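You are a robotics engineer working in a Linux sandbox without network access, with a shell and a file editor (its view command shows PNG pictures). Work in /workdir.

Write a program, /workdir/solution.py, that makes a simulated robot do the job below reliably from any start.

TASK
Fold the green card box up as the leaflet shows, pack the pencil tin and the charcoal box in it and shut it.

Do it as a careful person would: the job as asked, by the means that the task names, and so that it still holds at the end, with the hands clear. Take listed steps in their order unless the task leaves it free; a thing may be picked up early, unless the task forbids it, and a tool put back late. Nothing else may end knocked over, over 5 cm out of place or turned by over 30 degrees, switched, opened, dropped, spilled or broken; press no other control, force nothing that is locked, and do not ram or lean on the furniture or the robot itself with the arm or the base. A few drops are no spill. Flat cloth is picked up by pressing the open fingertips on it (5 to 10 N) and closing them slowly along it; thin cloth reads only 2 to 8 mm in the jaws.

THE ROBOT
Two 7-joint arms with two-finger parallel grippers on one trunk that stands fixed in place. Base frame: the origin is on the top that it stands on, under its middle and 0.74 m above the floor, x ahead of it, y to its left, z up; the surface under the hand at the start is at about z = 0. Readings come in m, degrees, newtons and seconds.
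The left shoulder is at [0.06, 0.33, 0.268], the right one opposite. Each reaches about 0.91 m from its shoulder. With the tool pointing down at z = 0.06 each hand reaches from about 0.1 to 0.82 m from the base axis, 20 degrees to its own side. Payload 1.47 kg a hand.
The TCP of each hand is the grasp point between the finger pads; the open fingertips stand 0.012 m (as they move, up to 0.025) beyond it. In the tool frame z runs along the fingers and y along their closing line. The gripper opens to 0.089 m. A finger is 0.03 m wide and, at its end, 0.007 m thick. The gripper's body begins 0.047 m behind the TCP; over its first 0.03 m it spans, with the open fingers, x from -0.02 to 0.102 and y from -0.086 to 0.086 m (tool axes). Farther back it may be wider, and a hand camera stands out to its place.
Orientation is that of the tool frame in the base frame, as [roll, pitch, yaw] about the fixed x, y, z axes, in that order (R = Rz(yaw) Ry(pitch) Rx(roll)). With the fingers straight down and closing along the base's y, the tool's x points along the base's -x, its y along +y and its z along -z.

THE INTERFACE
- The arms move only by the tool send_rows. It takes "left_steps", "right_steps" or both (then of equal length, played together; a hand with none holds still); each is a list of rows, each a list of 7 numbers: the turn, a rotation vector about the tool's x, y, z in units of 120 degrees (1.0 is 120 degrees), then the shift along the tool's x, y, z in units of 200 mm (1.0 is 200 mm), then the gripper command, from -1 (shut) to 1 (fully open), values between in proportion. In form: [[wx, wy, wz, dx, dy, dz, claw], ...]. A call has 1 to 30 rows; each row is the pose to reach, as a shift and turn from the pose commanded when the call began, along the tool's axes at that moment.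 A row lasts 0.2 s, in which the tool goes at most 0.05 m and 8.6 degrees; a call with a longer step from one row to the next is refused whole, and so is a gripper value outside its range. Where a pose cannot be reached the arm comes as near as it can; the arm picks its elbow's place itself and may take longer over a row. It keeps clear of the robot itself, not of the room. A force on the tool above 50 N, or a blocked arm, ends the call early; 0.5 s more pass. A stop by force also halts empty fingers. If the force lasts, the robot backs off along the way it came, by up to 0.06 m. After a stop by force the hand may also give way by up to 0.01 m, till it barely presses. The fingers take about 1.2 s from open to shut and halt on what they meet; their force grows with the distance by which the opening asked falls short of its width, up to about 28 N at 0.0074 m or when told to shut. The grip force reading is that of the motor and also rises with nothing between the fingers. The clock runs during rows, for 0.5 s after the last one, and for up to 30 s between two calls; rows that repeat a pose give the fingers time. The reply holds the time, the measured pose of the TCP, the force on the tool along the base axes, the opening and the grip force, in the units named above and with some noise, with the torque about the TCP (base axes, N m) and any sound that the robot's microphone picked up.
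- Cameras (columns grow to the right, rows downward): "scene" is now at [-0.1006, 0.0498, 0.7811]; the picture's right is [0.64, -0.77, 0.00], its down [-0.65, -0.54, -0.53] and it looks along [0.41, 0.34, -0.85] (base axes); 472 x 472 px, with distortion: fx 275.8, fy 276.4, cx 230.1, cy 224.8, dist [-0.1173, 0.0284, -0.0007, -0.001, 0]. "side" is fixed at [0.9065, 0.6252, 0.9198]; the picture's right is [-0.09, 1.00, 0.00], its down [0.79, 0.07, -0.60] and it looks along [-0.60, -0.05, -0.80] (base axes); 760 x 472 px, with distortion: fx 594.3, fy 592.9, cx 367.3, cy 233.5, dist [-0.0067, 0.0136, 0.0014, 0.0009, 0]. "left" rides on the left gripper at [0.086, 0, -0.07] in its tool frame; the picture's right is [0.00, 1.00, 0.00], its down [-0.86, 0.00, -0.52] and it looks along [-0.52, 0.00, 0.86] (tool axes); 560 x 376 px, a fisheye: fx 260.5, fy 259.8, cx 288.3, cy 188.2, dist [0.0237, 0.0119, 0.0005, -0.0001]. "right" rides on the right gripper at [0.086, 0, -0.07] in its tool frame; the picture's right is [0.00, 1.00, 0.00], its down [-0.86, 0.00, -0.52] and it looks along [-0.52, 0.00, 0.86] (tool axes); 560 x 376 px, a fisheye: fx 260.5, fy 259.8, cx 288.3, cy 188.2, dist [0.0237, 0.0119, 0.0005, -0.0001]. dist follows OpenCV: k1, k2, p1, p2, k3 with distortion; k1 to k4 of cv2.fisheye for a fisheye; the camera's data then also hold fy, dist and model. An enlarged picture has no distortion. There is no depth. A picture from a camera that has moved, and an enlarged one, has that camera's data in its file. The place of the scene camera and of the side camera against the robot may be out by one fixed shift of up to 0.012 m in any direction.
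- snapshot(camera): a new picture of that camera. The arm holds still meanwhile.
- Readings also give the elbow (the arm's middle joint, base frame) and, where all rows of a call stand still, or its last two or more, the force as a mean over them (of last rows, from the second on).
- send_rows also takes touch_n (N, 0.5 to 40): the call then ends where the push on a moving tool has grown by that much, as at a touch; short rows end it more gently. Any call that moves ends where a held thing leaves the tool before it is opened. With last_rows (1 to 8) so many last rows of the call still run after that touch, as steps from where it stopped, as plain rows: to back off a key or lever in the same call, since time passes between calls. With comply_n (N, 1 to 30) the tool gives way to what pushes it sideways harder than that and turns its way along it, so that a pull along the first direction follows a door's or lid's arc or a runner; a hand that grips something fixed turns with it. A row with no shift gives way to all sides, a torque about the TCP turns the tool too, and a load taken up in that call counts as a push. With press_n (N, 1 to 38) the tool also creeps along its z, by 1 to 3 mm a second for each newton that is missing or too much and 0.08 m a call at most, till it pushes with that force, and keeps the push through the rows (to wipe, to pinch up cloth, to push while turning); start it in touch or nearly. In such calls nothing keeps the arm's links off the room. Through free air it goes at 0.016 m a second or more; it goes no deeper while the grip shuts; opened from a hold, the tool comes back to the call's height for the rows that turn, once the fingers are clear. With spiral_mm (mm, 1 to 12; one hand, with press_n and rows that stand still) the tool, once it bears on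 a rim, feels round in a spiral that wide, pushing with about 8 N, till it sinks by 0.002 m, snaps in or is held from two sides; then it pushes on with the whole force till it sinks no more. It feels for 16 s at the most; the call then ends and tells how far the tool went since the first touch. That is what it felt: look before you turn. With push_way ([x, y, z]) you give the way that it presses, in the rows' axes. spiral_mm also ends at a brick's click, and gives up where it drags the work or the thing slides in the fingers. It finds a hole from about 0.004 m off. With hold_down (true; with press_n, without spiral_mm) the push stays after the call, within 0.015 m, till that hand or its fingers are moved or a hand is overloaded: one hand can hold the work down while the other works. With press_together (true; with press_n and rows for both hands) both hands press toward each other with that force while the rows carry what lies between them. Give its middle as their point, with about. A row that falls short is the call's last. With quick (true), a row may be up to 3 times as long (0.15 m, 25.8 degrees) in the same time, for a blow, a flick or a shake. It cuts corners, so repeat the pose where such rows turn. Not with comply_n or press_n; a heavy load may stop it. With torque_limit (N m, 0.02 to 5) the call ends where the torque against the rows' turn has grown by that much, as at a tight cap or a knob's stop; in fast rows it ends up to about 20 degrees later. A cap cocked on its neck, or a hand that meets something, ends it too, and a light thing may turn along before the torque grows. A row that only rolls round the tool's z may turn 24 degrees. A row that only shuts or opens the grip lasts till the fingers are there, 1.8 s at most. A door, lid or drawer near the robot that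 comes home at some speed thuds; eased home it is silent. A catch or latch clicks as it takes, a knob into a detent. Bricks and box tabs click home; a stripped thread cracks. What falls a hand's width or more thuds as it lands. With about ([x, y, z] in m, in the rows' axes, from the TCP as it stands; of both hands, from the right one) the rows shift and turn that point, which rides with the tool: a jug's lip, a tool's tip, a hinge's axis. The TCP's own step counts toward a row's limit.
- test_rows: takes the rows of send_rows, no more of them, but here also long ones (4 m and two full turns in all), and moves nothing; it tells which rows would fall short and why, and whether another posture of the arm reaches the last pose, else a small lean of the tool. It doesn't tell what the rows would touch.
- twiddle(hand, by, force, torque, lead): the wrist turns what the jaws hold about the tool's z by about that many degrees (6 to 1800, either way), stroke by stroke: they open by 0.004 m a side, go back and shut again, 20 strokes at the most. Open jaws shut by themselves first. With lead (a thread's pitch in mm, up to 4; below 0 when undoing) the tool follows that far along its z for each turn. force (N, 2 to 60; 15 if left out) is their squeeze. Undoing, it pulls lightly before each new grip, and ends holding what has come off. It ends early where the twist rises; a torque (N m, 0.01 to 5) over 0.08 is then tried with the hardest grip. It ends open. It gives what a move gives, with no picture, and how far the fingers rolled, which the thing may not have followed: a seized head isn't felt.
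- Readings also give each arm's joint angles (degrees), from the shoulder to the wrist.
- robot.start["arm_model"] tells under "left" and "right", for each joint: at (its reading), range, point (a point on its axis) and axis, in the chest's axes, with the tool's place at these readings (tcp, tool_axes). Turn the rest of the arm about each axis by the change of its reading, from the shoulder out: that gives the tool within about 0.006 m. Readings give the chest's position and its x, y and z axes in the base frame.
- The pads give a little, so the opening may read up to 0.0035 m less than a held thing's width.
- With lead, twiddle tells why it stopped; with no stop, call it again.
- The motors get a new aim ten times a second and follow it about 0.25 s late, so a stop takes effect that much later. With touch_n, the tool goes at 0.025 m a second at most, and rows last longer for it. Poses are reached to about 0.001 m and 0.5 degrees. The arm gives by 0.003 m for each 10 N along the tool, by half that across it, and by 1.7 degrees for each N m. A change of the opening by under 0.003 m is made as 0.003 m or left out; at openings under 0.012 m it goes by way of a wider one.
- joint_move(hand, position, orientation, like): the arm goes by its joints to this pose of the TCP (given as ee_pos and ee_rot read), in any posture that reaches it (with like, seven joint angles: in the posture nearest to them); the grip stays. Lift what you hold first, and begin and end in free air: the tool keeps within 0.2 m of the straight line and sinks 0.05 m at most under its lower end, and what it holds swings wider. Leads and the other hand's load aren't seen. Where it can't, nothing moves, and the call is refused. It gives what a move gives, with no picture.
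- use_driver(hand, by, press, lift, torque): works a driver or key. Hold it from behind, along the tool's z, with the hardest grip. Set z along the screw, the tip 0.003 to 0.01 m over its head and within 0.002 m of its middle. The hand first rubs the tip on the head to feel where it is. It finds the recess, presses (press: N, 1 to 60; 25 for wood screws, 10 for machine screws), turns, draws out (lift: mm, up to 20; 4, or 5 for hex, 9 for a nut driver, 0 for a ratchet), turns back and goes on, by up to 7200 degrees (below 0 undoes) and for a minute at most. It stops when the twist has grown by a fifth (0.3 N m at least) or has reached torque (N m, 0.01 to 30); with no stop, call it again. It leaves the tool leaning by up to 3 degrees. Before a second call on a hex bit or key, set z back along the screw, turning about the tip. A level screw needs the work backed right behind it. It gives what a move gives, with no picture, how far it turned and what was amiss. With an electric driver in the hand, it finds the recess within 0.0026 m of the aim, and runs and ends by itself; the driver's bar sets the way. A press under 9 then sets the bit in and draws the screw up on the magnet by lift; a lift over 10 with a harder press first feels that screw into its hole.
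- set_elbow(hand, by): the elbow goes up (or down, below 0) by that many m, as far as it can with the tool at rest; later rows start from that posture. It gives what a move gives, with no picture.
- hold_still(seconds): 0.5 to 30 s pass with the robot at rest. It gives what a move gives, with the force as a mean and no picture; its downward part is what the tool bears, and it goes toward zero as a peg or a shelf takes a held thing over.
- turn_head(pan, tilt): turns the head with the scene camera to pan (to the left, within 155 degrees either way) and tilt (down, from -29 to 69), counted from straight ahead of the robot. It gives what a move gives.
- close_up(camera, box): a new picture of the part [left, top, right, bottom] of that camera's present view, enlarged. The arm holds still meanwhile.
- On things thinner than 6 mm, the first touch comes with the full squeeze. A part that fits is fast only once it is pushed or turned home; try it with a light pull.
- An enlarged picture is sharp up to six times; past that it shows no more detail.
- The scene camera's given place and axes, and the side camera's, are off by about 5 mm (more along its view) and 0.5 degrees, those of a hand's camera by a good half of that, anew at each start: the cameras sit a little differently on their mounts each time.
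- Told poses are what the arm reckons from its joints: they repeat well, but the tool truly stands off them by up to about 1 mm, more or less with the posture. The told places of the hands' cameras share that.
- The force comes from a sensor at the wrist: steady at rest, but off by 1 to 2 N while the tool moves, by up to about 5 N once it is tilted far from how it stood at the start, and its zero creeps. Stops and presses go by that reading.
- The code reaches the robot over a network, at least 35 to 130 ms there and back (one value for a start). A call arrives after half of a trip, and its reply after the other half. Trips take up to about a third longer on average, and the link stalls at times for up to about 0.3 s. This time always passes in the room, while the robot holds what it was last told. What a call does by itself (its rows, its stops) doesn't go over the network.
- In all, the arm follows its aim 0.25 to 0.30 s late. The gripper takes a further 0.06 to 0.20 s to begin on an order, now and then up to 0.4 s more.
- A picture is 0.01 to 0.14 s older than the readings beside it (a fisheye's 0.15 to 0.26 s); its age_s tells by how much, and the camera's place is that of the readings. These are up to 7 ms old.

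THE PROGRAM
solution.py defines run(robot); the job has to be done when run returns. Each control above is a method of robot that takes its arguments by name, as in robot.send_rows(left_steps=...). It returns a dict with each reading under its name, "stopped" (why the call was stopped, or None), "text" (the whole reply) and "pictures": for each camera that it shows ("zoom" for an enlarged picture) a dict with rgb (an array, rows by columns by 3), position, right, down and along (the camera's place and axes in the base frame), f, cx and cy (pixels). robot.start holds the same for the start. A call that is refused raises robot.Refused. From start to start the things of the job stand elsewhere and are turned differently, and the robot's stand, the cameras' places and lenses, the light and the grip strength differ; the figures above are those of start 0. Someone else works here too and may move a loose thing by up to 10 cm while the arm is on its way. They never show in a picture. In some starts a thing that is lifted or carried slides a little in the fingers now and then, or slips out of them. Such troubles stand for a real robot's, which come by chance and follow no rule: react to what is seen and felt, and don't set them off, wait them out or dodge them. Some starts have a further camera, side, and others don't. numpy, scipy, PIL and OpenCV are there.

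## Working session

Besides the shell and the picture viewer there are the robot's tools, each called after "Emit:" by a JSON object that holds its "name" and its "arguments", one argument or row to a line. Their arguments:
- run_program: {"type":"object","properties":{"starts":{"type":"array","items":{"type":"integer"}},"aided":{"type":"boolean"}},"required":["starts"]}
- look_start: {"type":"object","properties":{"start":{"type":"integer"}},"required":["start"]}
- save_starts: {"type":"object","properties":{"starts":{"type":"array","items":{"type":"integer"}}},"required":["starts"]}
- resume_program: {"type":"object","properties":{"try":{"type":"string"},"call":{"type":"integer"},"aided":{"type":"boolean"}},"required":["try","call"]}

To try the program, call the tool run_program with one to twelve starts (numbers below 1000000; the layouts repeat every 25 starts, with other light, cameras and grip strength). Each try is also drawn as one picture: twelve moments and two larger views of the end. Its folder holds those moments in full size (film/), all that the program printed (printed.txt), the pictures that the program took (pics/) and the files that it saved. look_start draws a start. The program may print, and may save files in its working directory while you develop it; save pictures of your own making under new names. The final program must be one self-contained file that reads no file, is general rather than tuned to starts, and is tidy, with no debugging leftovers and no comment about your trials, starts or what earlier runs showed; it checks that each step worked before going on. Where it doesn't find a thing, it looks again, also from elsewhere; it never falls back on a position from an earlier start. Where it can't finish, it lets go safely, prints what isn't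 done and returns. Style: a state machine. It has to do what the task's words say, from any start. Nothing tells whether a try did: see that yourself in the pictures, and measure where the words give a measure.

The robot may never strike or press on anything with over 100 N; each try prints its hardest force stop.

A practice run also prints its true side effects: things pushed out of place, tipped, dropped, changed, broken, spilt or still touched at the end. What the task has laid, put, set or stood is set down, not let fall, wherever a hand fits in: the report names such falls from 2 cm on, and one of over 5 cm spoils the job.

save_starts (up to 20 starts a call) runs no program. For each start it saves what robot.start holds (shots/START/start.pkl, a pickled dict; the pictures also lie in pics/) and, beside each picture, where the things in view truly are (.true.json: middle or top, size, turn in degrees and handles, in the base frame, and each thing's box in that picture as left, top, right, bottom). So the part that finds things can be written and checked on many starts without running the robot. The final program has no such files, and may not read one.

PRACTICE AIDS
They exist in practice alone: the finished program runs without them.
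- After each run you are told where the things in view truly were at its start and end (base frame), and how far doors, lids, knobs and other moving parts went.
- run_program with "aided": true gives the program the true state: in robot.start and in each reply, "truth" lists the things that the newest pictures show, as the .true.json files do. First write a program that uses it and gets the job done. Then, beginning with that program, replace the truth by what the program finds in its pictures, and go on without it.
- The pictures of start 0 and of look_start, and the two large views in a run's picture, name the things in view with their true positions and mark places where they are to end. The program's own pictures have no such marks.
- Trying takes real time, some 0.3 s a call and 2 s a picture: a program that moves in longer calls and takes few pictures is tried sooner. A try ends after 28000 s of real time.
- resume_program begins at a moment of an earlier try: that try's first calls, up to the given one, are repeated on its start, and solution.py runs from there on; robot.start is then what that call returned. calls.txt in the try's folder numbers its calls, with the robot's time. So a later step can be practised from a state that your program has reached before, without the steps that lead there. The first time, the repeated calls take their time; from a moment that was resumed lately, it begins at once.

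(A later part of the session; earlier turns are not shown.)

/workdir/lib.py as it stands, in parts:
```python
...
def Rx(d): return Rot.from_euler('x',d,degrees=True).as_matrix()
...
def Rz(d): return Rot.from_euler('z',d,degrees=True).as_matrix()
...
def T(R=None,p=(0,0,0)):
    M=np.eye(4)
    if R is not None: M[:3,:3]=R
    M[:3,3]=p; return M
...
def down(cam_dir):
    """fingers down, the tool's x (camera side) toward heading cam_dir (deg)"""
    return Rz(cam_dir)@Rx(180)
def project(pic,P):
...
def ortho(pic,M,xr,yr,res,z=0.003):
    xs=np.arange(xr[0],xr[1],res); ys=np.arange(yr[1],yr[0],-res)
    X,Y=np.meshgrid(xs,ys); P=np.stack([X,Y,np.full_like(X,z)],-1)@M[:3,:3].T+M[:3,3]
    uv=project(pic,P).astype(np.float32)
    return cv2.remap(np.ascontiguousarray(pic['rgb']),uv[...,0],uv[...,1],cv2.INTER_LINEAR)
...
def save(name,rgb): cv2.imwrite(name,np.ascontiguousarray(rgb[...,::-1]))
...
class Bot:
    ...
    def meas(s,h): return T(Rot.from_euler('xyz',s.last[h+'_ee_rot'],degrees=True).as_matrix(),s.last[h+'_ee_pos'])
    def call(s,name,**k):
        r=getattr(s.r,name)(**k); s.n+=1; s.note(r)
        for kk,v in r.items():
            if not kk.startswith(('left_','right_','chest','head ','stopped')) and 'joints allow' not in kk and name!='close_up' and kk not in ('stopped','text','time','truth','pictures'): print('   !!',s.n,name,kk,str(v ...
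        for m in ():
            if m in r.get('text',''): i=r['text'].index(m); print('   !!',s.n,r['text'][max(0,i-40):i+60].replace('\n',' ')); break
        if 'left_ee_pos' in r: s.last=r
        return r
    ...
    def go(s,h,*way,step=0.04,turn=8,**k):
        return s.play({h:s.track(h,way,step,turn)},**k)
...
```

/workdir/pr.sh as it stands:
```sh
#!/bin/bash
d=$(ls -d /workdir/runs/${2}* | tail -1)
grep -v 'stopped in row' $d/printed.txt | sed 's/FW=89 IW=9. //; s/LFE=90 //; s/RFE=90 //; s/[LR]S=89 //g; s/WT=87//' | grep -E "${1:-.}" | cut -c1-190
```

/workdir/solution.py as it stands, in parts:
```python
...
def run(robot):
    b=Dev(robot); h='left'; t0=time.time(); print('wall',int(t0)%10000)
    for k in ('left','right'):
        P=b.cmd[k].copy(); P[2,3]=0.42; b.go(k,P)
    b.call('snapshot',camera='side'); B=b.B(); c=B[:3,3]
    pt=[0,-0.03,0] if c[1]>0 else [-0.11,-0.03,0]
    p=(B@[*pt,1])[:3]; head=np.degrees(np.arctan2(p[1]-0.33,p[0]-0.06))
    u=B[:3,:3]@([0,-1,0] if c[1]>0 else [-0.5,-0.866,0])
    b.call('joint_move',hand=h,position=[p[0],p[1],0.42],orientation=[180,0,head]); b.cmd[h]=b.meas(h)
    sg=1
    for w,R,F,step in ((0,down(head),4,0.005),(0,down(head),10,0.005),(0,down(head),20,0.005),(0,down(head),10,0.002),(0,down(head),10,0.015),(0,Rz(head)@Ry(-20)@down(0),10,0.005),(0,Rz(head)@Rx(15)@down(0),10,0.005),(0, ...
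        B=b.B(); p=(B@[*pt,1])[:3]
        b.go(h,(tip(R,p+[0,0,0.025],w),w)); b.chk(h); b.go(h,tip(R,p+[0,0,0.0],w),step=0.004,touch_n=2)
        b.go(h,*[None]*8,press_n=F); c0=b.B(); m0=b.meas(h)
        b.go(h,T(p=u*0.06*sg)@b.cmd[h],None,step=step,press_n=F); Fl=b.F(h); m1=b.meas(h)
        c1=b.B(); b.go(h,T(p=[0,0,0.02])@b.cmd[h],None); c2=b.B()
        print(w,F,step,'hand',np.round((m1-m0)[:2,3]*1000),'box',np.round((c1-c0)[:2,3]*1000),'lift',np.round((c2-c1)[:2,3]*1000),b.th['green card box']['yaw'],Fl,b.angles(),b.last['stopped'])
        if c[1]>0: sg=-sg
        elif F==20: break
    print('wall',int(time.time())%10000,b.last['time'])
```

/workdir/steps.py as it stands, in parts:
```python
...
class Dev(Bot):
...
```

Emit:
{"name": "run_program", "arguments": {
  "starts": [14,5,4],
  "aided": true
}}

```text
start 14: the program ran to its end; ended at 28 s after 16 calls; force stops 0; side effects: none; picture: runs/057_start14/film.png
truly, at the start (base frame, m): green card box middle [0.261, 0.435, 0.002], turned 122.0 degrees; pencil tin middle [0.49, 0.646, 0.009], turned -146.0 degrees; green card box inside top [0.259, 0.434, 0.003], turned 122.0 degrees; charcoal box middle [0.09, 0.142, 0.009], turned 155.0 degrees; green card box leaflet middle [0.399, 0.173, 0.133], turned -139.0 degrees; green card box right side middle [0.203, 0.53, 0.002], turned to 0.0 degrees (shut 90.0, open 0.0); green card box left back ear middle [0.229, 0.285, 0.002], turned to 0.0 degrees (shut 90.0, open 0.0); green card box right back ear middle [0.113, 0.474, 0.002], turned to 0.0 degrees (shut 90.0, open 0.0); green card box right front ear middle [0.294, 0.586, 0.002], turned to -0.0 degrees (shut 90.0, open 0.0); green card box left side middle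 [0.319, 0.341, 0.002], turned to 0.0 degrees (shut 90.0, open 0.0); green card box left lid wing middle [0.135, 0.239, 0.002], turned to 0.0 degrees (shut 90.0, open 0.0)
truly, at the end (base frame, m): green card box middle [0.242, 0.422, 0.002], turned 122.0 degrees; pencil tin middle [0.49, 0.646, 0.009], turned -146.0 degrees; green card box inside top [0.24, 0.421, 0.003], turned 122.0 degrees; charcoal box middle [0.09, 0.142, 0.009], turned 155.0 degrees; green card box front wall middle [0.332, 0.477, 0.002], turned to 0.0 degrees (shut 90.0, open 0.0); green card box wall top middle [0.356, 0.492, 0.002], turned to 0.0 degrees (shut 90.0, open 0.0); green card box right side middle [0.184, 0.516, 0.002], turned to 0.1 degrees (shut 90.0, open 0.0); green card box left side middle [0.3, 0.327, 0.002], turned to 0.1 degrees (shut 90.0, open 0.0); green card box back wall middle [0.151, 0.366, 0.002], turned to 0.0 degrees (shut 90.0, open 0.0); green card box inner wall middle [0.38, 0.506, 0.002], turned to -0.0 degrees (shut 90.0, open 0.0); green card box right front ear middle [0.275, 0.573, 0.002], turned to 0.1 degrees (shut 90.0, open 0.0); green card box left front ear middle [0.392, 0.384, 0.002], turned to 0.1 degrees (shut 90.0, open 0.0); green card box right back ear middle [0.094, 0.461, 0.002], turned to 0.1 degrees (shut 90.0, open 0.0); green card box left back ear middle [0.21, 0.272, 0.002], turned to 0.1 degrees (shut 90.0, open 0.0); green card box lid middle [0.065, 0.313, 0.002], turned to -0.0 degrees (shut 90.0, open 0.0); green card box right lid wing middle [0.01, 0.397, 0.002], turned to 0.0 degrees (shut 90.0, open 0.0)
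truly, parts that move: green card box right side turns from 90 (shut) to 0 (open) degrees: 0 at the start, 0 to 0.1 on the way, 0.1 at the end; green card box left back ear turns from 90 (shut) to 0 (open) degrees: 0 at the start, 0 to 0.1 on the way, 0.1 at the end; green card box right back ear turns from 90 (shut) to 0 (open) degrees: 0 at the start, 0 to 0.1 on the way, 0.1 at the end; green card box right front ear turns from 90 (shut) to 0 (open) degrees: -0 at the start, -0 to 0.1 on the way, 0.1 at the end; green card box left side turns from 90 (shut) to 0 (open) degrees: 0 at the start, 0 to 0.1 on the way, 0.1 at the end; green card box left lid wing turns from 90 (shut) to 0 (open) degrees: 0 at the start, 0 to 0 on the way, 0 at the end; green card box front wall turns from 90 (shut) to 0 (open) degrees: -0 at the start, -0 to -0 on the way, 0 at the end; green card box wall top turns from 90 (shut) to 0 (open) degrees: -0 at the start, -0 to -0 on the way, 0 at the end
wall 5893
   !! 3 snapshot taken 
0 4 0.005 hand [51. 32.] box [8. 5.] lift [0. 0.] 122.0 [-0.1 -0.5  0.8]  None
0 10 0.005 hand [-47. -30.] box [-26. -18.] lift [-1.  0.] 122.0 [ 2.8  1.4 10.1]  None
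NOT REACHED left 0.007 0.2 None [-10.4, -26.7, -24.5, 176.2, -21.5, 30.4, 14.2] [0.2674 0.4379 0.0496] [0.263  0.4358 0.0446] [0.3, 0.3, 0.3]

start 5: the program ran to its end; ended at 27 s after 16 calls; force stops 0; side effects: none; picture: runs/057_start5/film.png
truly, at the start (base frame, m): green card box middle [0.016, 0.558, 0.002], turned -177.0 degrees; pencil tin middle [0.021, 0.814, 0.009], turned 29.0 degrees; green card box inside top [0.016, 0.556, 0.003], turned -177.0 degrees; charcoal box middle [0.08, 0.156, 0.009], turned -84.0 degrees; green card box inner wall middle [0.007, 0.719, 0.002], turned to 0.0 degrees (shut 90.0, open 0.0); green card box wall top middle [0.009, 0.691, 0.002], turned to -0.0 degrees (shut 90.0, open 0.0); green card box left front ear middle [0.121, 0.671, 0.002], turned to -0.0 degrees (shut 90.0, open 0.0); green card box front wall middle [0.01, 0.664, 0.002], turned to -0.0 degrees (shut 90.0, open 0.0); green card box left side middle [0.127, 0.564, 0.002], turned to 0.0 degrees (shut 90.0, open 0.0); green card box right front ear middle [-0.101, 0.659, 0.002], turned to -0.0 degrees (shut 90.0, open 0.0); green card box right side middle [-0.095, 0.551, 0.002], turned to 0.0 degrees (shut 90.0, open 0.0); green card box left back ear middle [0.133, 0.458, 0.002], turned to 0.0 degrees (shut 90.0, open 0.0); green card box back wall middle [0.022, 0.451, 0.002], turned to -0.0 degrees (shut 90.0, open 0.0); green card box leaflet middle [0.363, 0.364, 0.133], turned -80.0 degrees; green card box right back ear middle [-0.089, 0.446, 0.002], turned to 0.0 degrees (shut 90.0, open 0.0)
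truly, at the end (base frame, m): green card box middle [0.019, 0.55, 0.002], turned -177.0 degrees; pencil tin middle [0.021, 0.814, 0.009], turned 29.0 degrees; green card box inside top [0.019, 0.548, 0.003], turned -177.0 degrees; charcoal box middle [0.08, 0.156, 0.009], turned -84.0 degrees; green card box front wall middle [0.013, 0.656, 0.002], turned to 0.0 degrees (shut 90.0, open 0.0); green card box wall top middle [0.012, 0.684, 0.002], turned to -0.0 degrees (shut 90.0, open 0.0); green card box left side middle [0.13, 0.556, 0.002], turned to 0.1 degrees (shut 90.0, open 0.0); green card box right side middle [-0.092, 0.544, 0.002], turned to 0.1 degrees (shut 90.0, open 0.0); green card box back wall middle [0.025, 0.444, 0.002], turned to 0.0 degrees (shut 90.0, open 0.0); green card box inner wall middle [0.01, 0.711, 0.002], turned to -0.0 degrees (shut 90.0, open 0.0); green card box left front ear middle [0.124, 0.664, 0.002], turned to 0.0 degrees (shut 90.0, open 0.0); green card box right front ear middle [-0.098, 0.651, 0.002], turned to 0.0 degrees (shut 90.0, open 0.0); green card box left back ear middle [0.136, 0.451, 0.002], turned to 0.1 degrees (shut 90.0, open 0.0); green card box right back ear middle [-0.086, 0.438, 0.002], turned to 0.1 degrees (shut 90.0, open 0.0); green card box lid middle [0.031, 0.343, 0.002], turned to -0.0 degrees (shut 90.0, open 0.0); green card box left lid wing middle [0.132, 0.346, 0.002], turned to 0.0 degrees (shut 90.0, open 0.0)
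truly, parts that move: green card box inner wall turns from 90 (shut) to 0 (open) degrees: 0 at the start, 0 to 0 on the way, -0 at the end; green card box wall top turns from 90 (shut) to 0 (open) degrees: -0 at the start, -0 to -0 on the way, -0 at the end; green card box left front ear turns from 90 (shut) to 0 (open) degrees: -0 at the start, -0 to -0 on the way, 0 at the end; green card box front wall turns from 90 (shut) to 0 (open) degrees: -0 at the start, -0 to -0 on the way, 0 at the end; green card box left side turns from 90 (shut) to 0 (open) degrees: 0 at the start, 0 to 0.1 on the way, 0.1 at the end; green card box right front ear turns from 90 (shut) to 0 (open) degrees: -0 at the start, -0 to -0 on the way, 0 at the end; green card box right side turns from 90 (shut) to 0 (open) degrees: 0 at the start, 0 to 0.1 on the way, 0.1 at the end; green card box left back ear turns from 90 (shut) to 0 (open) degrees: 0 at the start, 0 to 0.1 on the way, 0.1 at the end
wall 5891
   !! 3 snapshot taken 
0 4 0.005 hand [-4. 60.] box [ 0. 24.] lift [0. 0.] -177.0 [ 0.2 -1.7  4. ]  None
0 10 0.005 hand [  2. -56.] box [  3. -31.] lift [ 0. -1.] -177.0 [-0.8  3.7  9.4]  None
NOT REACHED left 0.0061 0.5 None [-40.2, -46.5, -73.9, 167.3, -63.2, 51.7, 43.9] [0.0174 0.58   0.0496] [0.0187 0.5763 0.0449] [0.2, 0.1, -0.3]

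start 4: the program crashed; ended at 3 s after 4 calls; force stops 0; side effects: none; picture: runs/057_start4/film.png
truly, at the start (base frame, m): green card box middle [0.012, -0.157, 0.002], turned -167.0 degrees; pencil tin middle [0.162, 0.143, 0.009], turned 80.0 degrees; green card box inside top [0.013, -0.159, 0.003], turned -167.0 degrees; charcoal box middle [0.026, -0.557, 0.009], turned 13.0 degrees; green card box leaflet middle [0.395, -0.135, 0.133], turned -83.0 degrees; green card box left lid wing middle [0.157, -0.34, 0.002], turned to 0.0 degrees (shut 90.0, open 0.0); green card box left side middle [0.121, -0.133, 0.002], turned to 0.0 degrees (shut 90.0, open 0.0)
truly, at the end (base frame, m): green card box middle [0.012, -0.157, 0.002], turned -167.0 degrees; pencil tin middle [0.162, 0.143, 0.009], turned 80.0 degrees; green card box inside top [0.013, -0.159, 0.003], turned -167.0 degrees; charcoal box middle [0.026, -0.557, 0.009], turned 13.0 degrees; green card box leaflet middle [0.395, -0.135, 0.133], turned -83.0 degrees
truly, parts that move: green card box left lid wing turns from 90 (shut) to 0 (open) degrees: 0 at the start, 0 to 0 on the way, 0 at the end; green card box left side turns from 90 (shut) to 0 (open) degrees: 0 at the start, 0 to 0 on the way, 0 at the end
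wall 5889
   !! 3 snapshot taken 
Traceback (most recent call last):
  File "solution.py", line 11, in run
    b.call('joint_move',hand=h,position=[p[0],p[1],0.42],orientation=[180,0,head]); b.cmd[h]=b.meas(h)
    ~~~~~~^^^^^^^^^^^^^^^^^^^^^^^^^^^^^^^^^^^^^^^^^^^^^^^^^^^^^^^^^^^^^^^^^^^^^^^^
  File "/workdir/lib.py", line 58, in call
    r=getattr(s.r,name)(**k); s.n+=1; s.note(r)
Refused: it found no way there; nothing moved
```

```bash
cd /workdir
sed -i 's/    for w,R,F,step in .*/    for w,R,F,step in ((0,down(head),20,0.005),(0,down(head),10,0.002),(0,down(head),10,0.015),(0,Rz(head)@Ry(-20)@down(0),10,0.005),(0,Rz(head)@Ry(-20)@down(0),10,0.005),(0,Rz(head)@Rx(15)@down(0),10,0.005),(0,Rz(head)@Rx(15)@down(0),10,0.005),(0.06,down(head),10,0.005),(0.06,Rz(head)@Rx(-6)@down(0),8,0.005),(0,down(head),3,0.005),(0,down(head),30,0.005)):/; s/b.go(h,(tip(R,p+\[0,0,0.025\],w),w)); b.chk(h)/b.go(h,(tip(R,p+[0,0,0.025],w),w),None); b.chk(h)/' solution.py && grep -c "30,0.005" solution.py
```

```text
1
```

Emit:
{"name": "run_program", "arguments": {
  "starts": [22],
  "aided": true
}}

```text
start 22: the program ran to its end; ended at 32 s after 17 calls; force stops 1, the hardest at 50 N; side effects: none; picture: runs/058_start22/film.png
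truly, at the start (base frame, m): green card box middle [0.412, 0.491, 0.002], turned 136.0 degrees; pencil tin middle [0.615, 0.704, 0.009], turned 160.0 degrees; green card box inside top [0.411, 0.49, 0.003], turned 136.0 degrees; charcoal box middle [0.159, 0.185, 0.009], turned 87.0 degrees; green card box right side middle [0.332, 0.568, 0.002], turned to 0.0 degrees (shut 90.0, open 0.0); green card box back wall middle [0.339, 0.415, 0.002], turned to -0.0 degrees (shut 90.0, open 0.0); green card box front wall middle [0.486, 0.568, 0.002], turned to -0.0 degrees (shut 90.0, open 0.0); green card box right back ear middle [0.259, 0.492, 0.002], turned to 0.0 degrees (shut 90.0, open 0.0); green card box left lid wing middle [0.339, 0.27, 0.002], turned to 0.0 degrees (shut 90.0, open 0.0); green card box right front ear middle [0.407, 0.646, 0.002], turned to -0.0 degrees (shut 90.0, open 0.0); green card box wall top middle [0.505, 0.588, 0.002], turned to -0.0 degrees (shut 90.0, open 0.0); green card box left side middle [0.493, 0.414, 0.002], turned to 0.0 degrees (shut 90.0, open 0.0); green card box inner wall middle [0.524, 0.608, 0.002], turned to -0.0 degrees (shut 90.0, open 0.0); green card box left back ear middle [0.419, 0.338, 0.002], turned to 0.0 degrees (shut 90.0, open 0.0); green card box leaflet middle [0.654, 0.32, 0.133], turned -132.0 degrees; green card box left front ear middle [0.567, 0.492, 0.002], turned to -0.0 degrees (shut 90.0, open 0.0)
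truly, at the end (base frame, m): green card box middle [0.396, 0.469, 0.002], turned 136.0 degrees; pencil tin middle [0.615, 0.704, 0.009], turned 160.0 degrees; green card box inside top [0.394, 0.468, 0.003], turned 136.0 degrees; charcoal box middle [0.153, 0.176, 0.009], turned 91.0 degrees; green card box front wall middle [0.469, 0.546, 0.002], turned to -0.0 degrees (shut 90.0, open 0.0); green card box wall top middle [0.488, 0.566, 0.002], turned to 0.0 degrees (shut 90.0, open 0.0); green card box right side middle [0.315, 0.546, 0.002], turned to 0.2 degrees (shut 90.0, open 0.0); green card box left side middle [0.476, 0.392, 0.002], turned to 0.1 degrees (shut 90.0, open 0.0); green card box back wall middle [0.322, 0.392, 0.002], turned to 0.0 degrees (shut 90.0, open 0.0); green card box inner wall middle [0.507, 0.585, 0.002], turned to 0.0 degrees (shut 90.0, open 0.0); green card box right front ear middle [0.39, 0.623, 0.002], turned to 0.0 degrees (shut 90.0, open 0.0); green card box left front ear middle [0.55, 0.47, 0.002], turned to 0.0 degrees (shut 90.0, open 0.0); green card box right back ear middle [0.242, 0.469, 0.002], turned to 0.2 degrees (shut 90.0, open 0.0); green card box left back ear middle [0.403, 0.316, 0.002], turned to 0.1 degrees (shut 90.0, open 0.0); green card box lid middle [0.252, 0.319, 0.002], turned to -0.0 degrees (shut 90.0, open 0.0); green card box right lid wing middle [0.177, 0.387, 0.002], turned to 0.1 degrees (shut 90.0, open 0.0)
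truly, parts that move: green card box right side turns from 90 (shut) to 0 (open) degrees: 0 at the start, 0 to 0.2 on the way, 0.2 at the end; green card box back wall turns from 90 (shut) to 0 (open) degrees: -0 at the start, -0 to 0.1 on the way, 0 at the end; green card box front wall turns from 90 (shut) to 0 (open) degrees: -0 at the start, -0 to -0 on the way, -0 at the end; green card box right back ear turns from 90 (shut) to 0 (open) degrees: 0 at the start, 0 to 0.2 on the way, 0.2 at the end; green card box left lid wing turns from 90 (shut) to 0 (open) degrees: 0 at the start, 0 to 0 on the way, 0 at the end; green card box right front ear turns from 90 (shut) to 0 (open) degrees: -0 at the start, -0 to -0 on the way, 0 at the end; green card box wall top turns from 90 (shut) to 0 (open) degrees: -0 at the start, -0 to -0 on the way, 0 at the end; green card box left side turns from 90 (shut) to 0 (open) degrees: 0 at the start, 0 to 0.1 on the way, 0.1 at the end
wall 5959
   !! 3 snapshot taken 
   !! 9 send_rows stops so far 1, the hardest at 50 N
   !! 10 send_rows stops so far 1, the hardest at 50 N
0 20 0.005 hand [2. 1.] box [2. 0.] lift [0. 0.] 136.0 [-0.7 -0.5  1.1]  None
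   !! 11 send_rows stops so far 1, the hardest at 50 N
   !! 12 send_rows stops so far 1, the hardest at 50 N
   !! 13 send_rows stops so far 1, the hardest at 50 N
   !! 14 send_rows stops so far 1, the hardest at 50 N
   !! 15 send_rows stops so far 1, the hardest at 50 N
   !! 16 send_rows stops so far 1, the hardest at 50 N
0 10 0.002 hand [-41. -43.] box [-18. -23.] lift [-1. -1.] 136.0 [ 2.7  3.4 10. ]  None
   !! 17 send_rows stops so far 1, the hardest at 50 N
NOT REACHED left 0.008 1.0 None [0.5, 6.2, -23.9, 145.4, 5.1, 29.9, -2.0] [0.4168 0.4906 0.0496] [0.4129 0.4868 0.0437] [-0.3, -0.2, -0.1]
```

```bash
cd /workdir && sed -i "s/kk not in ('stopped','text','time','truth','pictures')/kk not in ('stopped','text','time','truth','pictures','taken','stops so far')/" lib.py && sed -i 's/    for w,R,F,step in .*/    for w,R,F,step in ((0,Rz(head)@Ry(-20)@down(0),8,0.005),(0,Rz(head)@Ry(-20)@down(0),8,0.005),(0,Rz(head)@Rx(15)@down(0),8,0.005),(0,Rz(head)@Rx(15)@down(0),8,0.005),(0.06,down(head),8,0.005),(0.06,Rz(head)@Rx(-5)@down(0),6,0.005),(0.02,Rz(head)@Rx(-5)@Ry(5)@down(0),6,0.005),(0.089,down(head),8,0.005),(0,down(head),6,0.012),(0,down(head),14,0.012)):/; s/c2=b.B()$/c2=b.B(); b.cmd[h]=b.meas(h)/; s/b.go(h,T(p=\[0,0,0.02\])@b.cmd\[h\],None)/b.go(h,T(p=[0,0,0.03])@b.cmd[h],None,None)/' solution.py
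```

```text
(no output)
```

Emit:
{"name": "run_program", "arguments": {
  "starts": [22],
  "aided": true
}}

```text
start 22: the program ran to its end; ended at 112 s after 55 calls; force stops 0; side effects: none; picture: runs/059_start22/film.png
truly, at the start (base frame, m): green card box middle [0.412, 0.491, 0.002], turned 136.0 degrees; pencil tin middle [0.615, 0.704, 0.009], turned 160.0 degrees; green card box inside top [0.411, 0.49, 0.003], turned 136.0 degrees; charcoal box middle [0.159, 0.185, 0.009], turned 87.0 degrees; green card box right side middle [0.332, 0.568, 0.002], turned to 0.0 degrees (shut 90.0, open 0.0); green card box back wall middle [0.339, 0.415, 0.002], turned to -0.0 degrees (shut 90.0, open 0.0); green card box front wall middle [0.486, 0.568, 0.002], turned to -0.0 degrees (shut 90.0, open 0.0); green card box right back ear middle [0.259, 0.492, 0.002], turned to 0.0 degrees (shut 90.0, open 0.0); green card box left lid wing middle [0.339, 0.27, 0.002], turned to 0.0 degrees (shut 90.0, open 0.0); green card box right front ear middle [0.407, 0.646, 0.002], turned to -0.0 degrees (shut 90.0, open 0.0); green card box wall top middle [0.505, 0.588, 0.002], turned to -0.0 degrees (shut 90.0, open 0.0); green card box left side middle [0.493, 0.414, 0.002], turned to 0.0 degrees (shut 90.0, open 0.0); green card box inner wall middle [0.524, 0.608, 0.002], turned to -0.0 degrees (shut 90.0, open 0.0); green card box left back ear middle [0.419, 0.338, 0.002], turned to 0.0 degrees (shut 90.0, open 0.0); green card box leaflet middle [0.654, 0.32, 0.133], turned -132.0 degrees; green card box left front ear middle [0.567, 0.492, 0.002], turned to -0.0 degrees (shut 90.0, open 0.0)
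truly, at the end (base frame, m): green card box middle [0.438, 0.481, 0.002], turned 137.0 degrees; pencil tin middle [0.615, 0.704, 0.009], turned 160.0 degrees; green card box inside top [0.437, 0.48, 0.003], turned 137.0 degrees; charcoal box middle [0.159, 0.185, 0.009], turned 87.0 degrees; green card box front wall middle [0.51, 0.559, 0.002], turned to 0.0 degrees (shut 90.0, open 0.0); green card box back wall middle [0.365, 0.403, 0.002], turned to 0.0 degrees (shut 90.0, open 0.0); green card box right side middle [0.356, 0.557, 0.002], turned to 0.2 degrees (shut 90.0, open 0.0); green card box left side middle [0.519, 0.405, 0.002], turned to 0.3 degrees (shut 90.0, open 0.0); green card box wall top middle [0.529, 0.579, 0.002], turned to -0.0 degrees (shut 90.0, open 0.0); green card box right front ear middle [0.43, 0.635, 0.002], turned to 0.0 degrees (shut 90.0, open 0.0); green card box right back ear middle [0.284, 0.479, 0.002], turned to 0.3 degrees (shut 90.0, open 0.0); green card box left front ear middle [0.592, 0.484, 0.002], turned to 0.0 degrees (shut 90.0, open 0.0); green card box left back ear middle [0.447, 0.328, 0.002], turned to 0.3 degrees (shut 90.0, open 0.0); green card box inner wall middle [0.548, 0.6, 0.002], turned to -0.0 degrees (shut 90.0, open 0.0); green card box lid middle [0.297, 0.329, 0.002], turned to -0.0 degrees (shut 90.0, open 0.0); green card box right lid wing middle [0.221, 0.396, 0.002], turned to 0.0 degrees (shut 90.0, open 0.0)
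truly, parts that move: green card box right side turns from 90 (shut) to 0 (open) degrees: 0 at the start, 0 to 0.2 on the way, 0.2 at the end; green card box back wall turns from 90 (shut) to 0 (open) degrees: -0 at the start, -0 to -0 on the way, 0 at the end; green card box front wall turns from 90 (shut) to 0 (open) degrees: -0 at the start, -0 to 0.1 on the way, 0 at the end; green card box right back ear turns from 90 (shut) to 0 (open) degrees: 0 at the start, 0 to 0.3 on the way, 0.3 at the end; green card box left lid wing turns from 90 (shut) to 0 (open) degrees: 0 at the start, 0 to 0.1 on the way, 0.1 at the end; green card box right front ear turns from 90 (shut) to 0 (open) degrees: -0 at the start, -0 to -0 on the way, 0 at the end; green card box wall top turns from 90 (shut) to 0 (open) degrees: -0 at the start, -0 to -0 on the way, -0 at the end; green card box left side turns from 90 (shut) to 0 (open) degrees: 0 at the start, 0 to 0.3 on the way, 0.3 at the end
wall 6060
0 8 0.005 hand [41. 43.] box [18. 16.] lift [0. 0.] 136.0 [-1.4 -0.5  3.4]  None
0 8 0.005 hand [-34. -38.] box [-19. -23.] lift [-2. -1.] 136.0 [ 3.8  3.5 14.1]  None
0 8 0.005 hand [41. 44.] box [29. 32.] lift [0. 0.] 136.0 [-2.1 -2.9  7.6]  None
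0 8 0.005 hand [-39. -41.] box [-24. -27.] lift [-1. -1.] 136.0 [2.6 3.  9.1]  None
0.06 8 0.005 hand [40. 43.] box [33. 27.] lift [0. 0.] 136.0 [-3.  -2.9  9. ]  None
0.06 6 0.005 hand [-41. -43.] box [-25. -27.] lift [-1. -1.] 137.0 [1.6 1.8 5.3]  None
0.02 6 0.005 hand [42. 42.] box [40. 22.] lift [-1.  0.] 136.0 [-1.4 -1.   5.5]  None
0.089 8 0.005 hand [-39. -40.] box [-28. -28.] lift [0. 0.] 137.0 [2.4 2.7 8.8]  None
0 6 0.012 hand [42. 43.] box [21. 21.] lift [0. 0.] 137.0 [-2.6 -2.8  8.4]  None
0 14 0.012 hand [-37. -39.] box [-19. -23.] lift [-1. -1.] 137.0 [ 3.4  4.8 14.1]  None
wall 6204 111.5
```

```bash
cd /workdir && for r in 040 041 045 046 047 048 049 052 053; do echo "== $r"; tail -n +4 runs/${r}_start10/solution.py | cut -c1-260; done
```

```text
== 040
    b=Dev(robot); h='left'; b.sidepic=loadpic('/workdir/shots/10/pics/000_side.png')
    B=b.B()
    hold(b,'right',B,0,0.058,-100,47)
    B=b.B()
    fold(b,h,B,T(Rz(180),[-0.0865,0.02,0]),0.0495,145,1,goal=144,slide=0.055)
    fold(b,h,B,T(Rz(0),[0.0865,0.02,0]),0.0495,145,-1,goal=144,slide=-0.055)
    ear(b,h,B,1,-1,152,down(180)); ear(b,h,B,-1,-1,152,down(180))
    zoom(b,B,half=160); print('CALL',b.n)
    front(b,h,B); print('CALL',b.n); pinch(b,h,B)
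== 041
    b=Dev(robot); h='left'; b.sidepic=loadpic('/workdir/shots/10/pics/000_side.png')
    b.holder='right'; b.held=b.meas('right')[:3,3]; B=b.B()
    for sx in (1,-1):
        ear(b,h,B,sx,-1,152,down(0)); nudge(b,h,B,sx,-0.05,down(0))
    print('CALL',b.n)
    front(b,h,B); print('CALL',b.n); pinch(b,h,B)
== 045
    b=Dev(robot); h='left'; b.sidepic=loadpic('/workdir/shots/10/pics/000_side.png')
    b.holder='right'; b.held=b.meas('right')[:3,3]; B=b.B()
    pinch(b,h,B)
== 046
    b=Dev(robot); h='left'; b.sidepic=loadpic('/workdir/shots/10/pics/000_side.png')
    b.holder='right'; b.held=b.meas('right')[:3,3]; B=b.B()
    seat(b,h,B); unhold(b); B=b.B()
    G=lambda z,w:(B@tip(down(0),[0,-0.0782,z],0),w)
    b.go(h,G(0.09,0.035),G(0.03,0.035)); b.go(h,G(0.03,0),None); b.holder=h; b.held=b.meas(h)[:3,3]; b.rep('grip',h,B)
    h='right'; R=Rz(-100)@Ry(-18)@down(0)
    for sx in (1,-1): ear(b,h,B,sx,1,152,R)
    zoom(b,B,half=160); print('CALL',b.n)
    b.go(h,(B@tip(down(-90),[0,0.33,0.12],0),0)); b.chk(h)
    b.go('left',G(0.03,0.035),None,G(0.12,0.035))
    b.go('left',B@tip(down(90),[0,0.0,0.14],0)); b.chk('left')
    B=b.B(); hold(b,'left',B,0,0.16,90,50,high=0.12); print(b.last['left_joint angles'],b.last['right_joint angles']); B=b.B(); print('CALL',b.n)
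    b.go(h,B@tip(down(0),[0,0.33,0.12],0),B@tip(down(90),[0,0.33,0.12],0)); b.chk(h); print(b.last['right_joint angles'])
    fold(b,h,B,T(Rz(0),[0.082,0.205,0]),0.0415,160,1,w=0.04,goal=153,slide=0.035)
    fold(b,h,B,T(Rz(180),[-0.082,0.205,0]),0.0415,160,-1,w=0.04,goal=153,slide=-0.035)
    print('CALL',b.n)
    fold(b,h,B,T(Rz(90),[0,0.2837,0]),0.0403,160,-1,w=0.03,goal=153)
    zoom(b,B,p=(0,0.15,0.03),half=160)
== 047
    b=Dev(robot); h='left'; b.sidepic=loadpic('/workdir/shots/10/pics/000_side.png')
    b.holder='right'; b.held=b.meas('right')[:3,3]; B=b.B()
    pinch(b,h,B); seat(b,h,B); unhold(b); B=b.B()
    G=lambda z,w:(B@tip(down(0),[0,-0.0782,z],0),w)
    b.go(h,G(0.09,0.035),G(0.03,0.035)); b.go(h,G(0.03,0),None); b.rep('grip',h,B)
    B=B@T(p=[0,-0.09,0]); b.go(h,G(0.032,0),G(0.03,0),None,step=0.015); b.go(h,G(0.03,0.035),None,G(0.12,0.035)); B=b.B(); b.rep('moved',h,B)
    hold(b,'right',B,0,0.262,-100,47); B=b.B(); print('CALL',b.n,b.last['left_joint angles'])
    for sx in (1,-1): ear(b,h,B,sx,1,152,down(0))
    zoom(b,B,half=160); print('CALL',b.n)
    fold(b,h,B,T(Rz(0),[0.082,0.235,0]),0.0415,155,-1,w=0.04,goal=150,slide=-0.05)
    fold(b,h,B,T(Rz(180),[-0.082,0.235,0]),0.0415,155,1,w=0.04,goal=150,slide=0.05)
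    print('CALL',b.n)
    zoom(b,B,p=(0,0.15,0.03),half=160)
== 048
    b=Dev(robot); h='left'; b.sidepic=loadpic('/workdir/shots/10/pics/000_side.png')
    b.holder='right'; b.held=b.meas('right')[:3,3]; B=b.B()
    G=lambda z,w:(B@tip(down(0),[0,-0.0782,z],0),w)
    b.go(h,G(0.09,0.035)); b.go(h,G(0.03,0.035));  unhold(b); B=b.B(); b.go(h,G(0.03,0),None); b.rep('grip',h,B)
    B=T(Rz(168),[0.45,0.60,0]); b.go(h,G(0.032,0),G(0.03,0),None,step=0.015); b.go(h,G(0.03,0.035),None,G(0.12,0.035)); B=b.B(); b.rep('moved',h,B)
    hold(b,'right',B,0,0.262,-100,47); B=b.B(); print('CALL',b.n,b.last['left_joint angles'])
    b.go(h,B@tip(down(-90),[0,0.1,0.12],0)); b.chk(h); print(b.last['left_joint angles'])
    fold(b,h,B,T(Rz(0),[0.082,0.235,0]),0.0415,155,-1,w=0.04,goal=150,slide=-0.05)
    b.go(h,B@tip(down(-90),[0.05,0.14,0.1],0),B@tip(down(-90),[-0.11,0.14,0.1],0)); b.chk(h)
    fold(b,h,B,T(Rz(180),[-0.082,0.235,0]),0.0415,155,1,w=0.04,goal=150,slide=0.05)
    print('CALL',b.n)
    zoom(b,B,p=(0,0.15,0.03),half=160)
== 049
    b=Dev(robot); h='left'; b.sidepic=loadpic('/workdir/shots/10/pics/000_side.png')
    b.holder='right'; b.held=b.meas('right')[:3,3]; B=b.B()
    b.go(h,B@tip(down(-90),[0,0.1,0.12],0)); b.chk(h)
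    fold2(b,h,B,T(Rz(0),[0.082,0.235,0]),0.0415,-1,157,slide=-0.05)
    b.go(h,B@tip(down(-90),[0.05,0.14,0.1],0),B@tip(down(-90),[-0.11,0.14,0.1],0)); b.chk(h)
    fold2(b,h,B,T(Rz(180),[-0.082,0.235,0]),0.0415,1,157,slide=0.05)
    print('CALL',b.n)
    b.go(h,B@tip(down(-90),[0,0.0,0.14],0)); unhold(b); B=b.B()
    b.go('right',B@tip(down(-90),[0,0.36,0.14],0)); b.chk('right'); print(b.last['right_joint angles'],b.last['left_joint angles'],'CALL',b.n)
    zoom(b,B,p=(0,0.15,0.03),half=160)
== 052
    b=Dev(robot); h='left'; b.sidepic=loadpic('/workdir/shots/10/pics/000_side.png'); B=b.B()
    b.go(h,B@tip(down(180),[0,0.0,0.14],0),B@tip(down(90),[0,0.0,0.14],0)); b.chk(h)
    b.go('right',B@tip(down(0),[0,0.36,0.14],0)); b.chk('right')
    hold(b,h,B,0,0.18,90,47,high=0.1); B=b.B()
    fold2(b,'right',B,T(Rz(90),[0,0.2837,0]),0.0403,-1,112,w=0.03,tilt2=16,dwell=1)
    unhold(b,0.11); B=b.B(); print('CALL',b.n)
    b.go('right',B@tip(down(0),[0,0.48,0.14],0)); b.chk('right')
    G=lambda z,w:(B@tip(down(180),[0,-0.0782,z],0),w)
    b.go(h,G(0.12,0.035)); b.chk(h); b.go(h,G(0.03,0.035)); b.go(h,G(0.03,0),None); b.rep('grip',h,B)
    B=T(Rz(165),[0.385,0.465,0]); b.go(h,G(0.07,0),None,step=0.015); b.rep('lifted',h,B)
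    raise_back(b,B); b.go(h,G(0.03,0.035),None,G(0.09,0.035)); B=b.B(); print('CALL',b.n)
    shut(b,B)
== 053
    b=Dev(robot); h='left'; b.sidepic=loadpic('/workdir/shots/10/pics/000_side.png'); b.w[h]=0
    G=lambda z,w:(B@tip(down(180),[0,-0.0782,z],0),w)
    B=T(Rz(165),[0.385,0.465,0])
    raise_back(b,B); b.go(h,G(0.03,0.035),None,G(0.09,0.035)); B=b.B(); print('CALL',b.n)
    shut(b,B)
```

```bash
cd /workdir && ./pr.sh . 040 | cut -c1-150 | sed 's/box=[^|]*//' | head -30; ./pr.sh . 049 | cut -c1-170 | sed 's/box=[^|]*//' | head -14; ./pr.sh . 045 | sed 's/box=[^|]*//'| cut -c1-150 | head -24
```

```text
3 hold t=16 p=[ 1.3 67.2 29.7] F=[ 0.4  0.7 27.2] w=0.0 g=21.4 O=[0 0 0] |   
7 lift z0=0.0009 t=23 p=[11.1  1.  46. ] F=[10.3  0.6  0.4] w=61.6 g=5.1 O=[-2 -1 27] | LS=28  
8 set t=24 p=[28.9 -0.  24.4] F=[ 0.  -0.5  0.2] w=59.7 g=0.1 O=[-2 -1 28] | LS=8  
9 up 45 t=28 p=[ 1.1  0.1 54.7] F=[ 6.3 -0.6  1.1] w=60.8 g=2.8 O=[-2 -2 27] | LS=51  
10 over 145 t=31 p=[-58.1  56.   51.2] F=[ 2.4 -3.1  7.8] w=60.4 g=2.5 O=[-2  0 27] | LBE=-4 LFE=-4 LS=137  
11 more 153 est 141.1 t=32 p=[-59.9  55.8  48. ] F=[ 4.  -3.8  9.6] w=61.2 g=4.1 O=[-2  0 27] | LBE=-14 LFE=-14 LS=142  
12 more 158 est 143.8 t=34 p=[-59.5  56.1  45.2] F=[ 5.4 -4.9 11.3] w=61.6 g=4.6 O=[-2  0 27] | LBE=-22 LFE=-22 LS=145  
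13 dwelt est 145.8 t=42 p=[-60.6  56.1  44.7] F=[ 4.5 -3.3 10.1] w=61.2 g=3.9 O=[-2  1 27] | LBE=-28 LFE=-28 LS=147  
14 free t=44 p=[-17.   55.1 103.3] F=[0.1 0.  0. ] w=59.7 g=0.1 O=[-2  1 27] | LBE=-13 LFE=-13 LS=87  
18 lift z0=0.0004 t=52 p=[ 9.7  0.8 41.1] F=[11.9 -2.7  0.3] w=61.9 g=6.1 O=[-2  2 27] | LBE=-13 LFE=-13 LS=87 RS=21  
19 set t=54 p=[30.8  0.4 24.3] F=[-0.3  0.3 -0.1] w=59.7 g=0.2 O=[-2  2 27] | LBE=-13 LFE=-13 LS=87 RS=5  
20 up 45 t=58 p=[ 3.4  0.9 52.4] F=[13.5 -1.6  6.6] w=62.9 g=8.8 O=[-4  3 27] | LBE=-13 LFE=-13 LS=87 RS=43  
21 over 145 t=61 p=[-58.7 -53.3  49.1] F=[5.5 4.3 9. ] w=61.6 g=4.5 O=[-5  1 27] | LBE=-13 LFE=-13 LS=87 RBE=-10 RFE=-10 RS=
22 more 153 est 144.0 t=62 p=[-61.1 -53.3  46.3] F=[ 5.7  5.  13.5] w=61.6 g=5.6 O=[-5  1 26] | LBE=-13 LFE=-13 LS=87 RBE=-2
23 dwelt est 145.5 t=71 p=[-61.5 -53.6  45.5] F=[ 4.5  4.  11.1] w=61.6 g=4.3 O=[-5  0 26] | LBE=-13 LFE=-13 LS=87 RBE=-29 R
24 free t=74 p=[-14.8 -54.6 103.9] F=[0.5 0.2 0.2] w=59.7 g=0.0 O=[-5  1 26] | LBE=-13 LFE=-13 LS=87 RBE=-13 RFE=-13 RS=87  
27 ear 90 t=80 p=[ 45.2 -91.   34.4] F=[ 0.4 -0.4  0.3] w=0.0 g=22.1 O=[-4  0 26] | LBE=-13 LFE=-13 LS=87 RBE=-13 RFE=93  
29 ear 152 t=88 p=[ 50.9 -52.9  34. ] F=[-0.3 -0.2  0.6] w=0.0 g=22.6 O=[-4  1 26] | LBE=-13 LFE=-13 LS=87 RBE=-13 RFE=148 R
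30 free t=90 p=[ 56.5 -98.6  99.6] F=[0.1 0.2 0.4] w=0.0 g=22.3 O=[-4  1 26] | LBE=-13 LFE=-13 LS=87 RBE=-13 RFE=86 RS=84  
33 ear 90 t=97 p=[-43.8 -90.4  35.5] F=[ 0.6 -1.1  0.5] w=0.0 g=22.4 O=[-4  2 27] | LBE=-13 LFE=93 LS=90 RBE=-13 RFE=86 RS=8
35 ear 152 t=104 p=[-49.5 -52.9  35.1] F=[0.7 0.2 0.3] w=0.0 g=22.4 O=[-4  1 27] | LBE=-13 LFE=146 LS=84 RBE=-13 RFE=86 RS=8
36 free t=106 p=[-54.8 -97.8  99.8] F=[0.5 0.1 0. ] w=0.0 g=22.7 O=[-4  1 27] | LBE=-13 LFE=85 LS=79 RBE=-13 RFE=86 RS=84  
CALL 37
NOT REACHED left 0.0053 9.5 None [-105.0, 106.5, 115.7, 114.1, -88.6, 119.6, -175.2] [0.4102 0.6452 0.1263] [0.4106 0.6401 0.1246] [-0.3, 0.0, 0.2]
5 lift 30 z0=0.0003 t=254 p=[12.6  1.  45.8] F=[12.8 -1.5  1.8] w=40.9 g=6.5 O=[-1  2 27] | LBE=86 RBE=86 RLW=30   
6 set t=256 p=[31.3  0.1 26.9] F=[0.8 0.7 3. ] w=38.4 g=0.1 O=[-1  2 27] | LBE=86 RBE=86 RLW=8   
7 lift 39 z0=0.0003 t=259 p=[ 6.1  0.6 52.9] F=[ 9.2 -0.5  4. ] w=41.2 g=5.0 O=[-2  3 27] | LBE=86 RBE=86 RLW=52   
8 set t=260 p=[31.3 -0.5 27.6] F=[-0.8  0.3  2.5] w=40.1 g=1.0 O=[-3  2 27] | LBE=86 RBE=86 RLW=17   
9 lift 39 z0=0.0003 t=264 p=[ 5.6  1.2 50.9] F=[ 3.2  0.6 -2.9] w=40.1 g=1.6 O=[-2  2 27] | LBE=86 RBE=86 RLW=56   
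10 upright t=266 p=[-13.4   0.4  54.2] F=[4.4 0.  2.4] w=40.5 g=2.0 O=[-2  2 27] | LBE=86 RBE=86 RLW=84   
11 over 157 t=268 p=[-43.2 -49.1  40.4] F=[2.5 2.2 4.2] w=40.5 g=1.8 O=[-3 -3 25] | LBE=86 RBE=86 RLW=151   
12 more 159 est 156.8 t=269 p=[-43.7 -49.   39.9] F=[2.5 2.4 4.1] w=40.1 g=1.1 O=[-4 -3 25] | LBE=86 RBE=86 RLW=153   
13 dwelt est 157.4 t=278 p=[-43.8 -49.   39.7] F=[2.2 2.3 3.9] w=40.1 g=1.3 O=[-3 -2 25] | LBE=86 RBE=86 RLW=154   
14 free t=280 p=[ -6.3 -50.  105.7] F=[-0.4  0.1  0.2] w=39.5 g=0.1 O=[-3 -3 25] | LBE=86 RBE=86 RLW=92   
19 lift 30 z0=0.0006 t=289 p=[ 6.6  0.4 48.4] F=[-0.1  0.3  0.1] w=39.5 g=0.0 O=[ 0  0 27] | LBE=86 LLW=6 RBE=85 RLW=92   
20 set t=290 p=[31.1 -0.3 26.3] F=[-0.3 -0.2 -0.4] w=39.5 g=0.1 O=[ 0  0 27] | LBE=86 LLW=6 RBE=85 RLW=92   
21 lift 39 z0=0.0006 t=294 p=[ 5.   0.8 55.7] F=[5.5 0.5 0.4] w=40.9 g=3.0 O=[ 0  0 27] | LBE=86 LLW=54 RBE=85 RLW=92   
22 upright t=295 p=[-13.    0.5  57.6] F=[ 3.9 -0.3  2.3] w=40.5 g=2.4 O=[ 0 -1 27] | LBE=86 LLW=83 RBE=85 RLW=92   
2 A t=156 p=[-6.8 -1.  61.4] F=[2.  0.3 1.7] w=54.0 g=0.7 O=[-4 -2 27] | FW=91 IW=10 LBE=-13 LS=87 RBE=-13 RFE=94 RS=87 WT=68  
4 be t=161 p=[-12.2  -1.2  43.5] F=[ 0.2 -1.6  2.8] w=31.5 g=1.8 O=[-4 -2 27] | FW=90 IW=45 LBE=-13 LS=90 RBE=-13 RS=90 WT=98  
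6 low t=163 p=[-9.5 -1.9 31.1] F=[-2.2  0.4  3.9] w=28.9 g=1.7 O=[-4 -2 27] | FW=89 IW=61 LBE=-13 LS=90 RBE=-13 RS=90 WT=97  
7 pinch t=164 p=[-2.5 -0.8 32.6] F=[3.6 0.8 0.2] w=9.1 g=28.7 O=[-2 -2 27] | FW=90 IW=109 LBE=-13 LS=90 RBE=-13 RS=90 WT=71  
]
chest position: [-0.0001, -0.0002, 0.268]
chest axes: [[1.0, 0.0, 0.0003], [0.0, 1.0, 0.0004], [-0.0003, -0.0004, 1.0]]
head pan, tilt: [53.8, 51.4]
8 down t=166 p=[-2.3 -0.8 32.6] F=[-3.9  3.1  9.7] w=9.1 g=28.2 O=[-2 -2 27] | FW=90 IW=109 LBE=-12 LS=90 RBE=-13 RS=90 WT=71  
9 open t=168 p=[-0.7 -0.6 31.7] F=[-0.   0.2  0.3] w=31.9 g=0.2 O=[-2 -2 27] | FW=90 IW=102 LBE=-12 LS=90 RBE=-13 RS=90 WT=77  
10 free t=169 p=[ -1.8  -0.8 124.5] F=[0.3 0.2 0.5] w=32.5 g=0.1 O=[-2 -2 27] | FW=90 IW=101 LBE=-12 LS=90 RBE=-13 RS=90 WT=78  
```

```bash
cd /workdir && cat > solution.py <<'E'
import sys; sys.path.insert(0,'/workdir')
from steps import *
def run(robot):
    b=Dev(robot); h='left'
    P=b.cmd['right'].copy(); P[2,3]=0.42; b.go('right',P,T(down(180),[0.3,-0.2,0.42]))
    sp=robot.start['pictures']['side']; C=np.array(sp['position']); print(C)
    p=np.array([0.42,0.55,0.2]); ims=[]
    for w,roll in ((0,0),(0,90),(0.089,90),(0.035,90)):
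        v=(C-p-[0,0,0.1]); v/=np.linalg.norm(v); z=np.array([0,0,-1.])-v*(-v[2]); z/=np.linalg.norm(z)
        R=np.stack([np.cross(v,z),v,z],1)@Rz(-roll)
        b.go(h,(T(R,p),w),None,None,None); M=b.meas(h); b.cmd[h]=M
        q=project(sp,(M@[0,0,-0.13,1])[:3]); pic=b.call('close_up',camera='side',box=[int(max(0,q[0]-210)),int(max(0,q[1]-200)),int(q[0]+210),int(min(471,q[1]+200))])['pictures']['zoom']
        im=ortho(pic,M@T(Rz(roll)@Rx(-90)),(-0.16,0.16),(-0.04,0.36),0.0007,0).copy()
        for x in range(-150,151,50): cv2.line(im,(int((x+160)/.7),0),(int((x+160)/.7),im.shape[0]),(0,255,255) if x else (255,0,0),1)
        for y in range(0,351,50): cv2.line(im,(0,int((360-y)/.7)),(im.shape[1],int((360-y)/.7)),(0,255,255) if y else (255,0,0),1)
        ims.append(im); print(b.last['left_joint angles'])
    save('/tmp/a.png',np.hstack(ims))
    b.go(h,T(down(60),[0.2,0.65,0.35]))
    pic=b.call('close_up',camera='side',box=[250,0,760,330])
E
```

```text
(no output)
```

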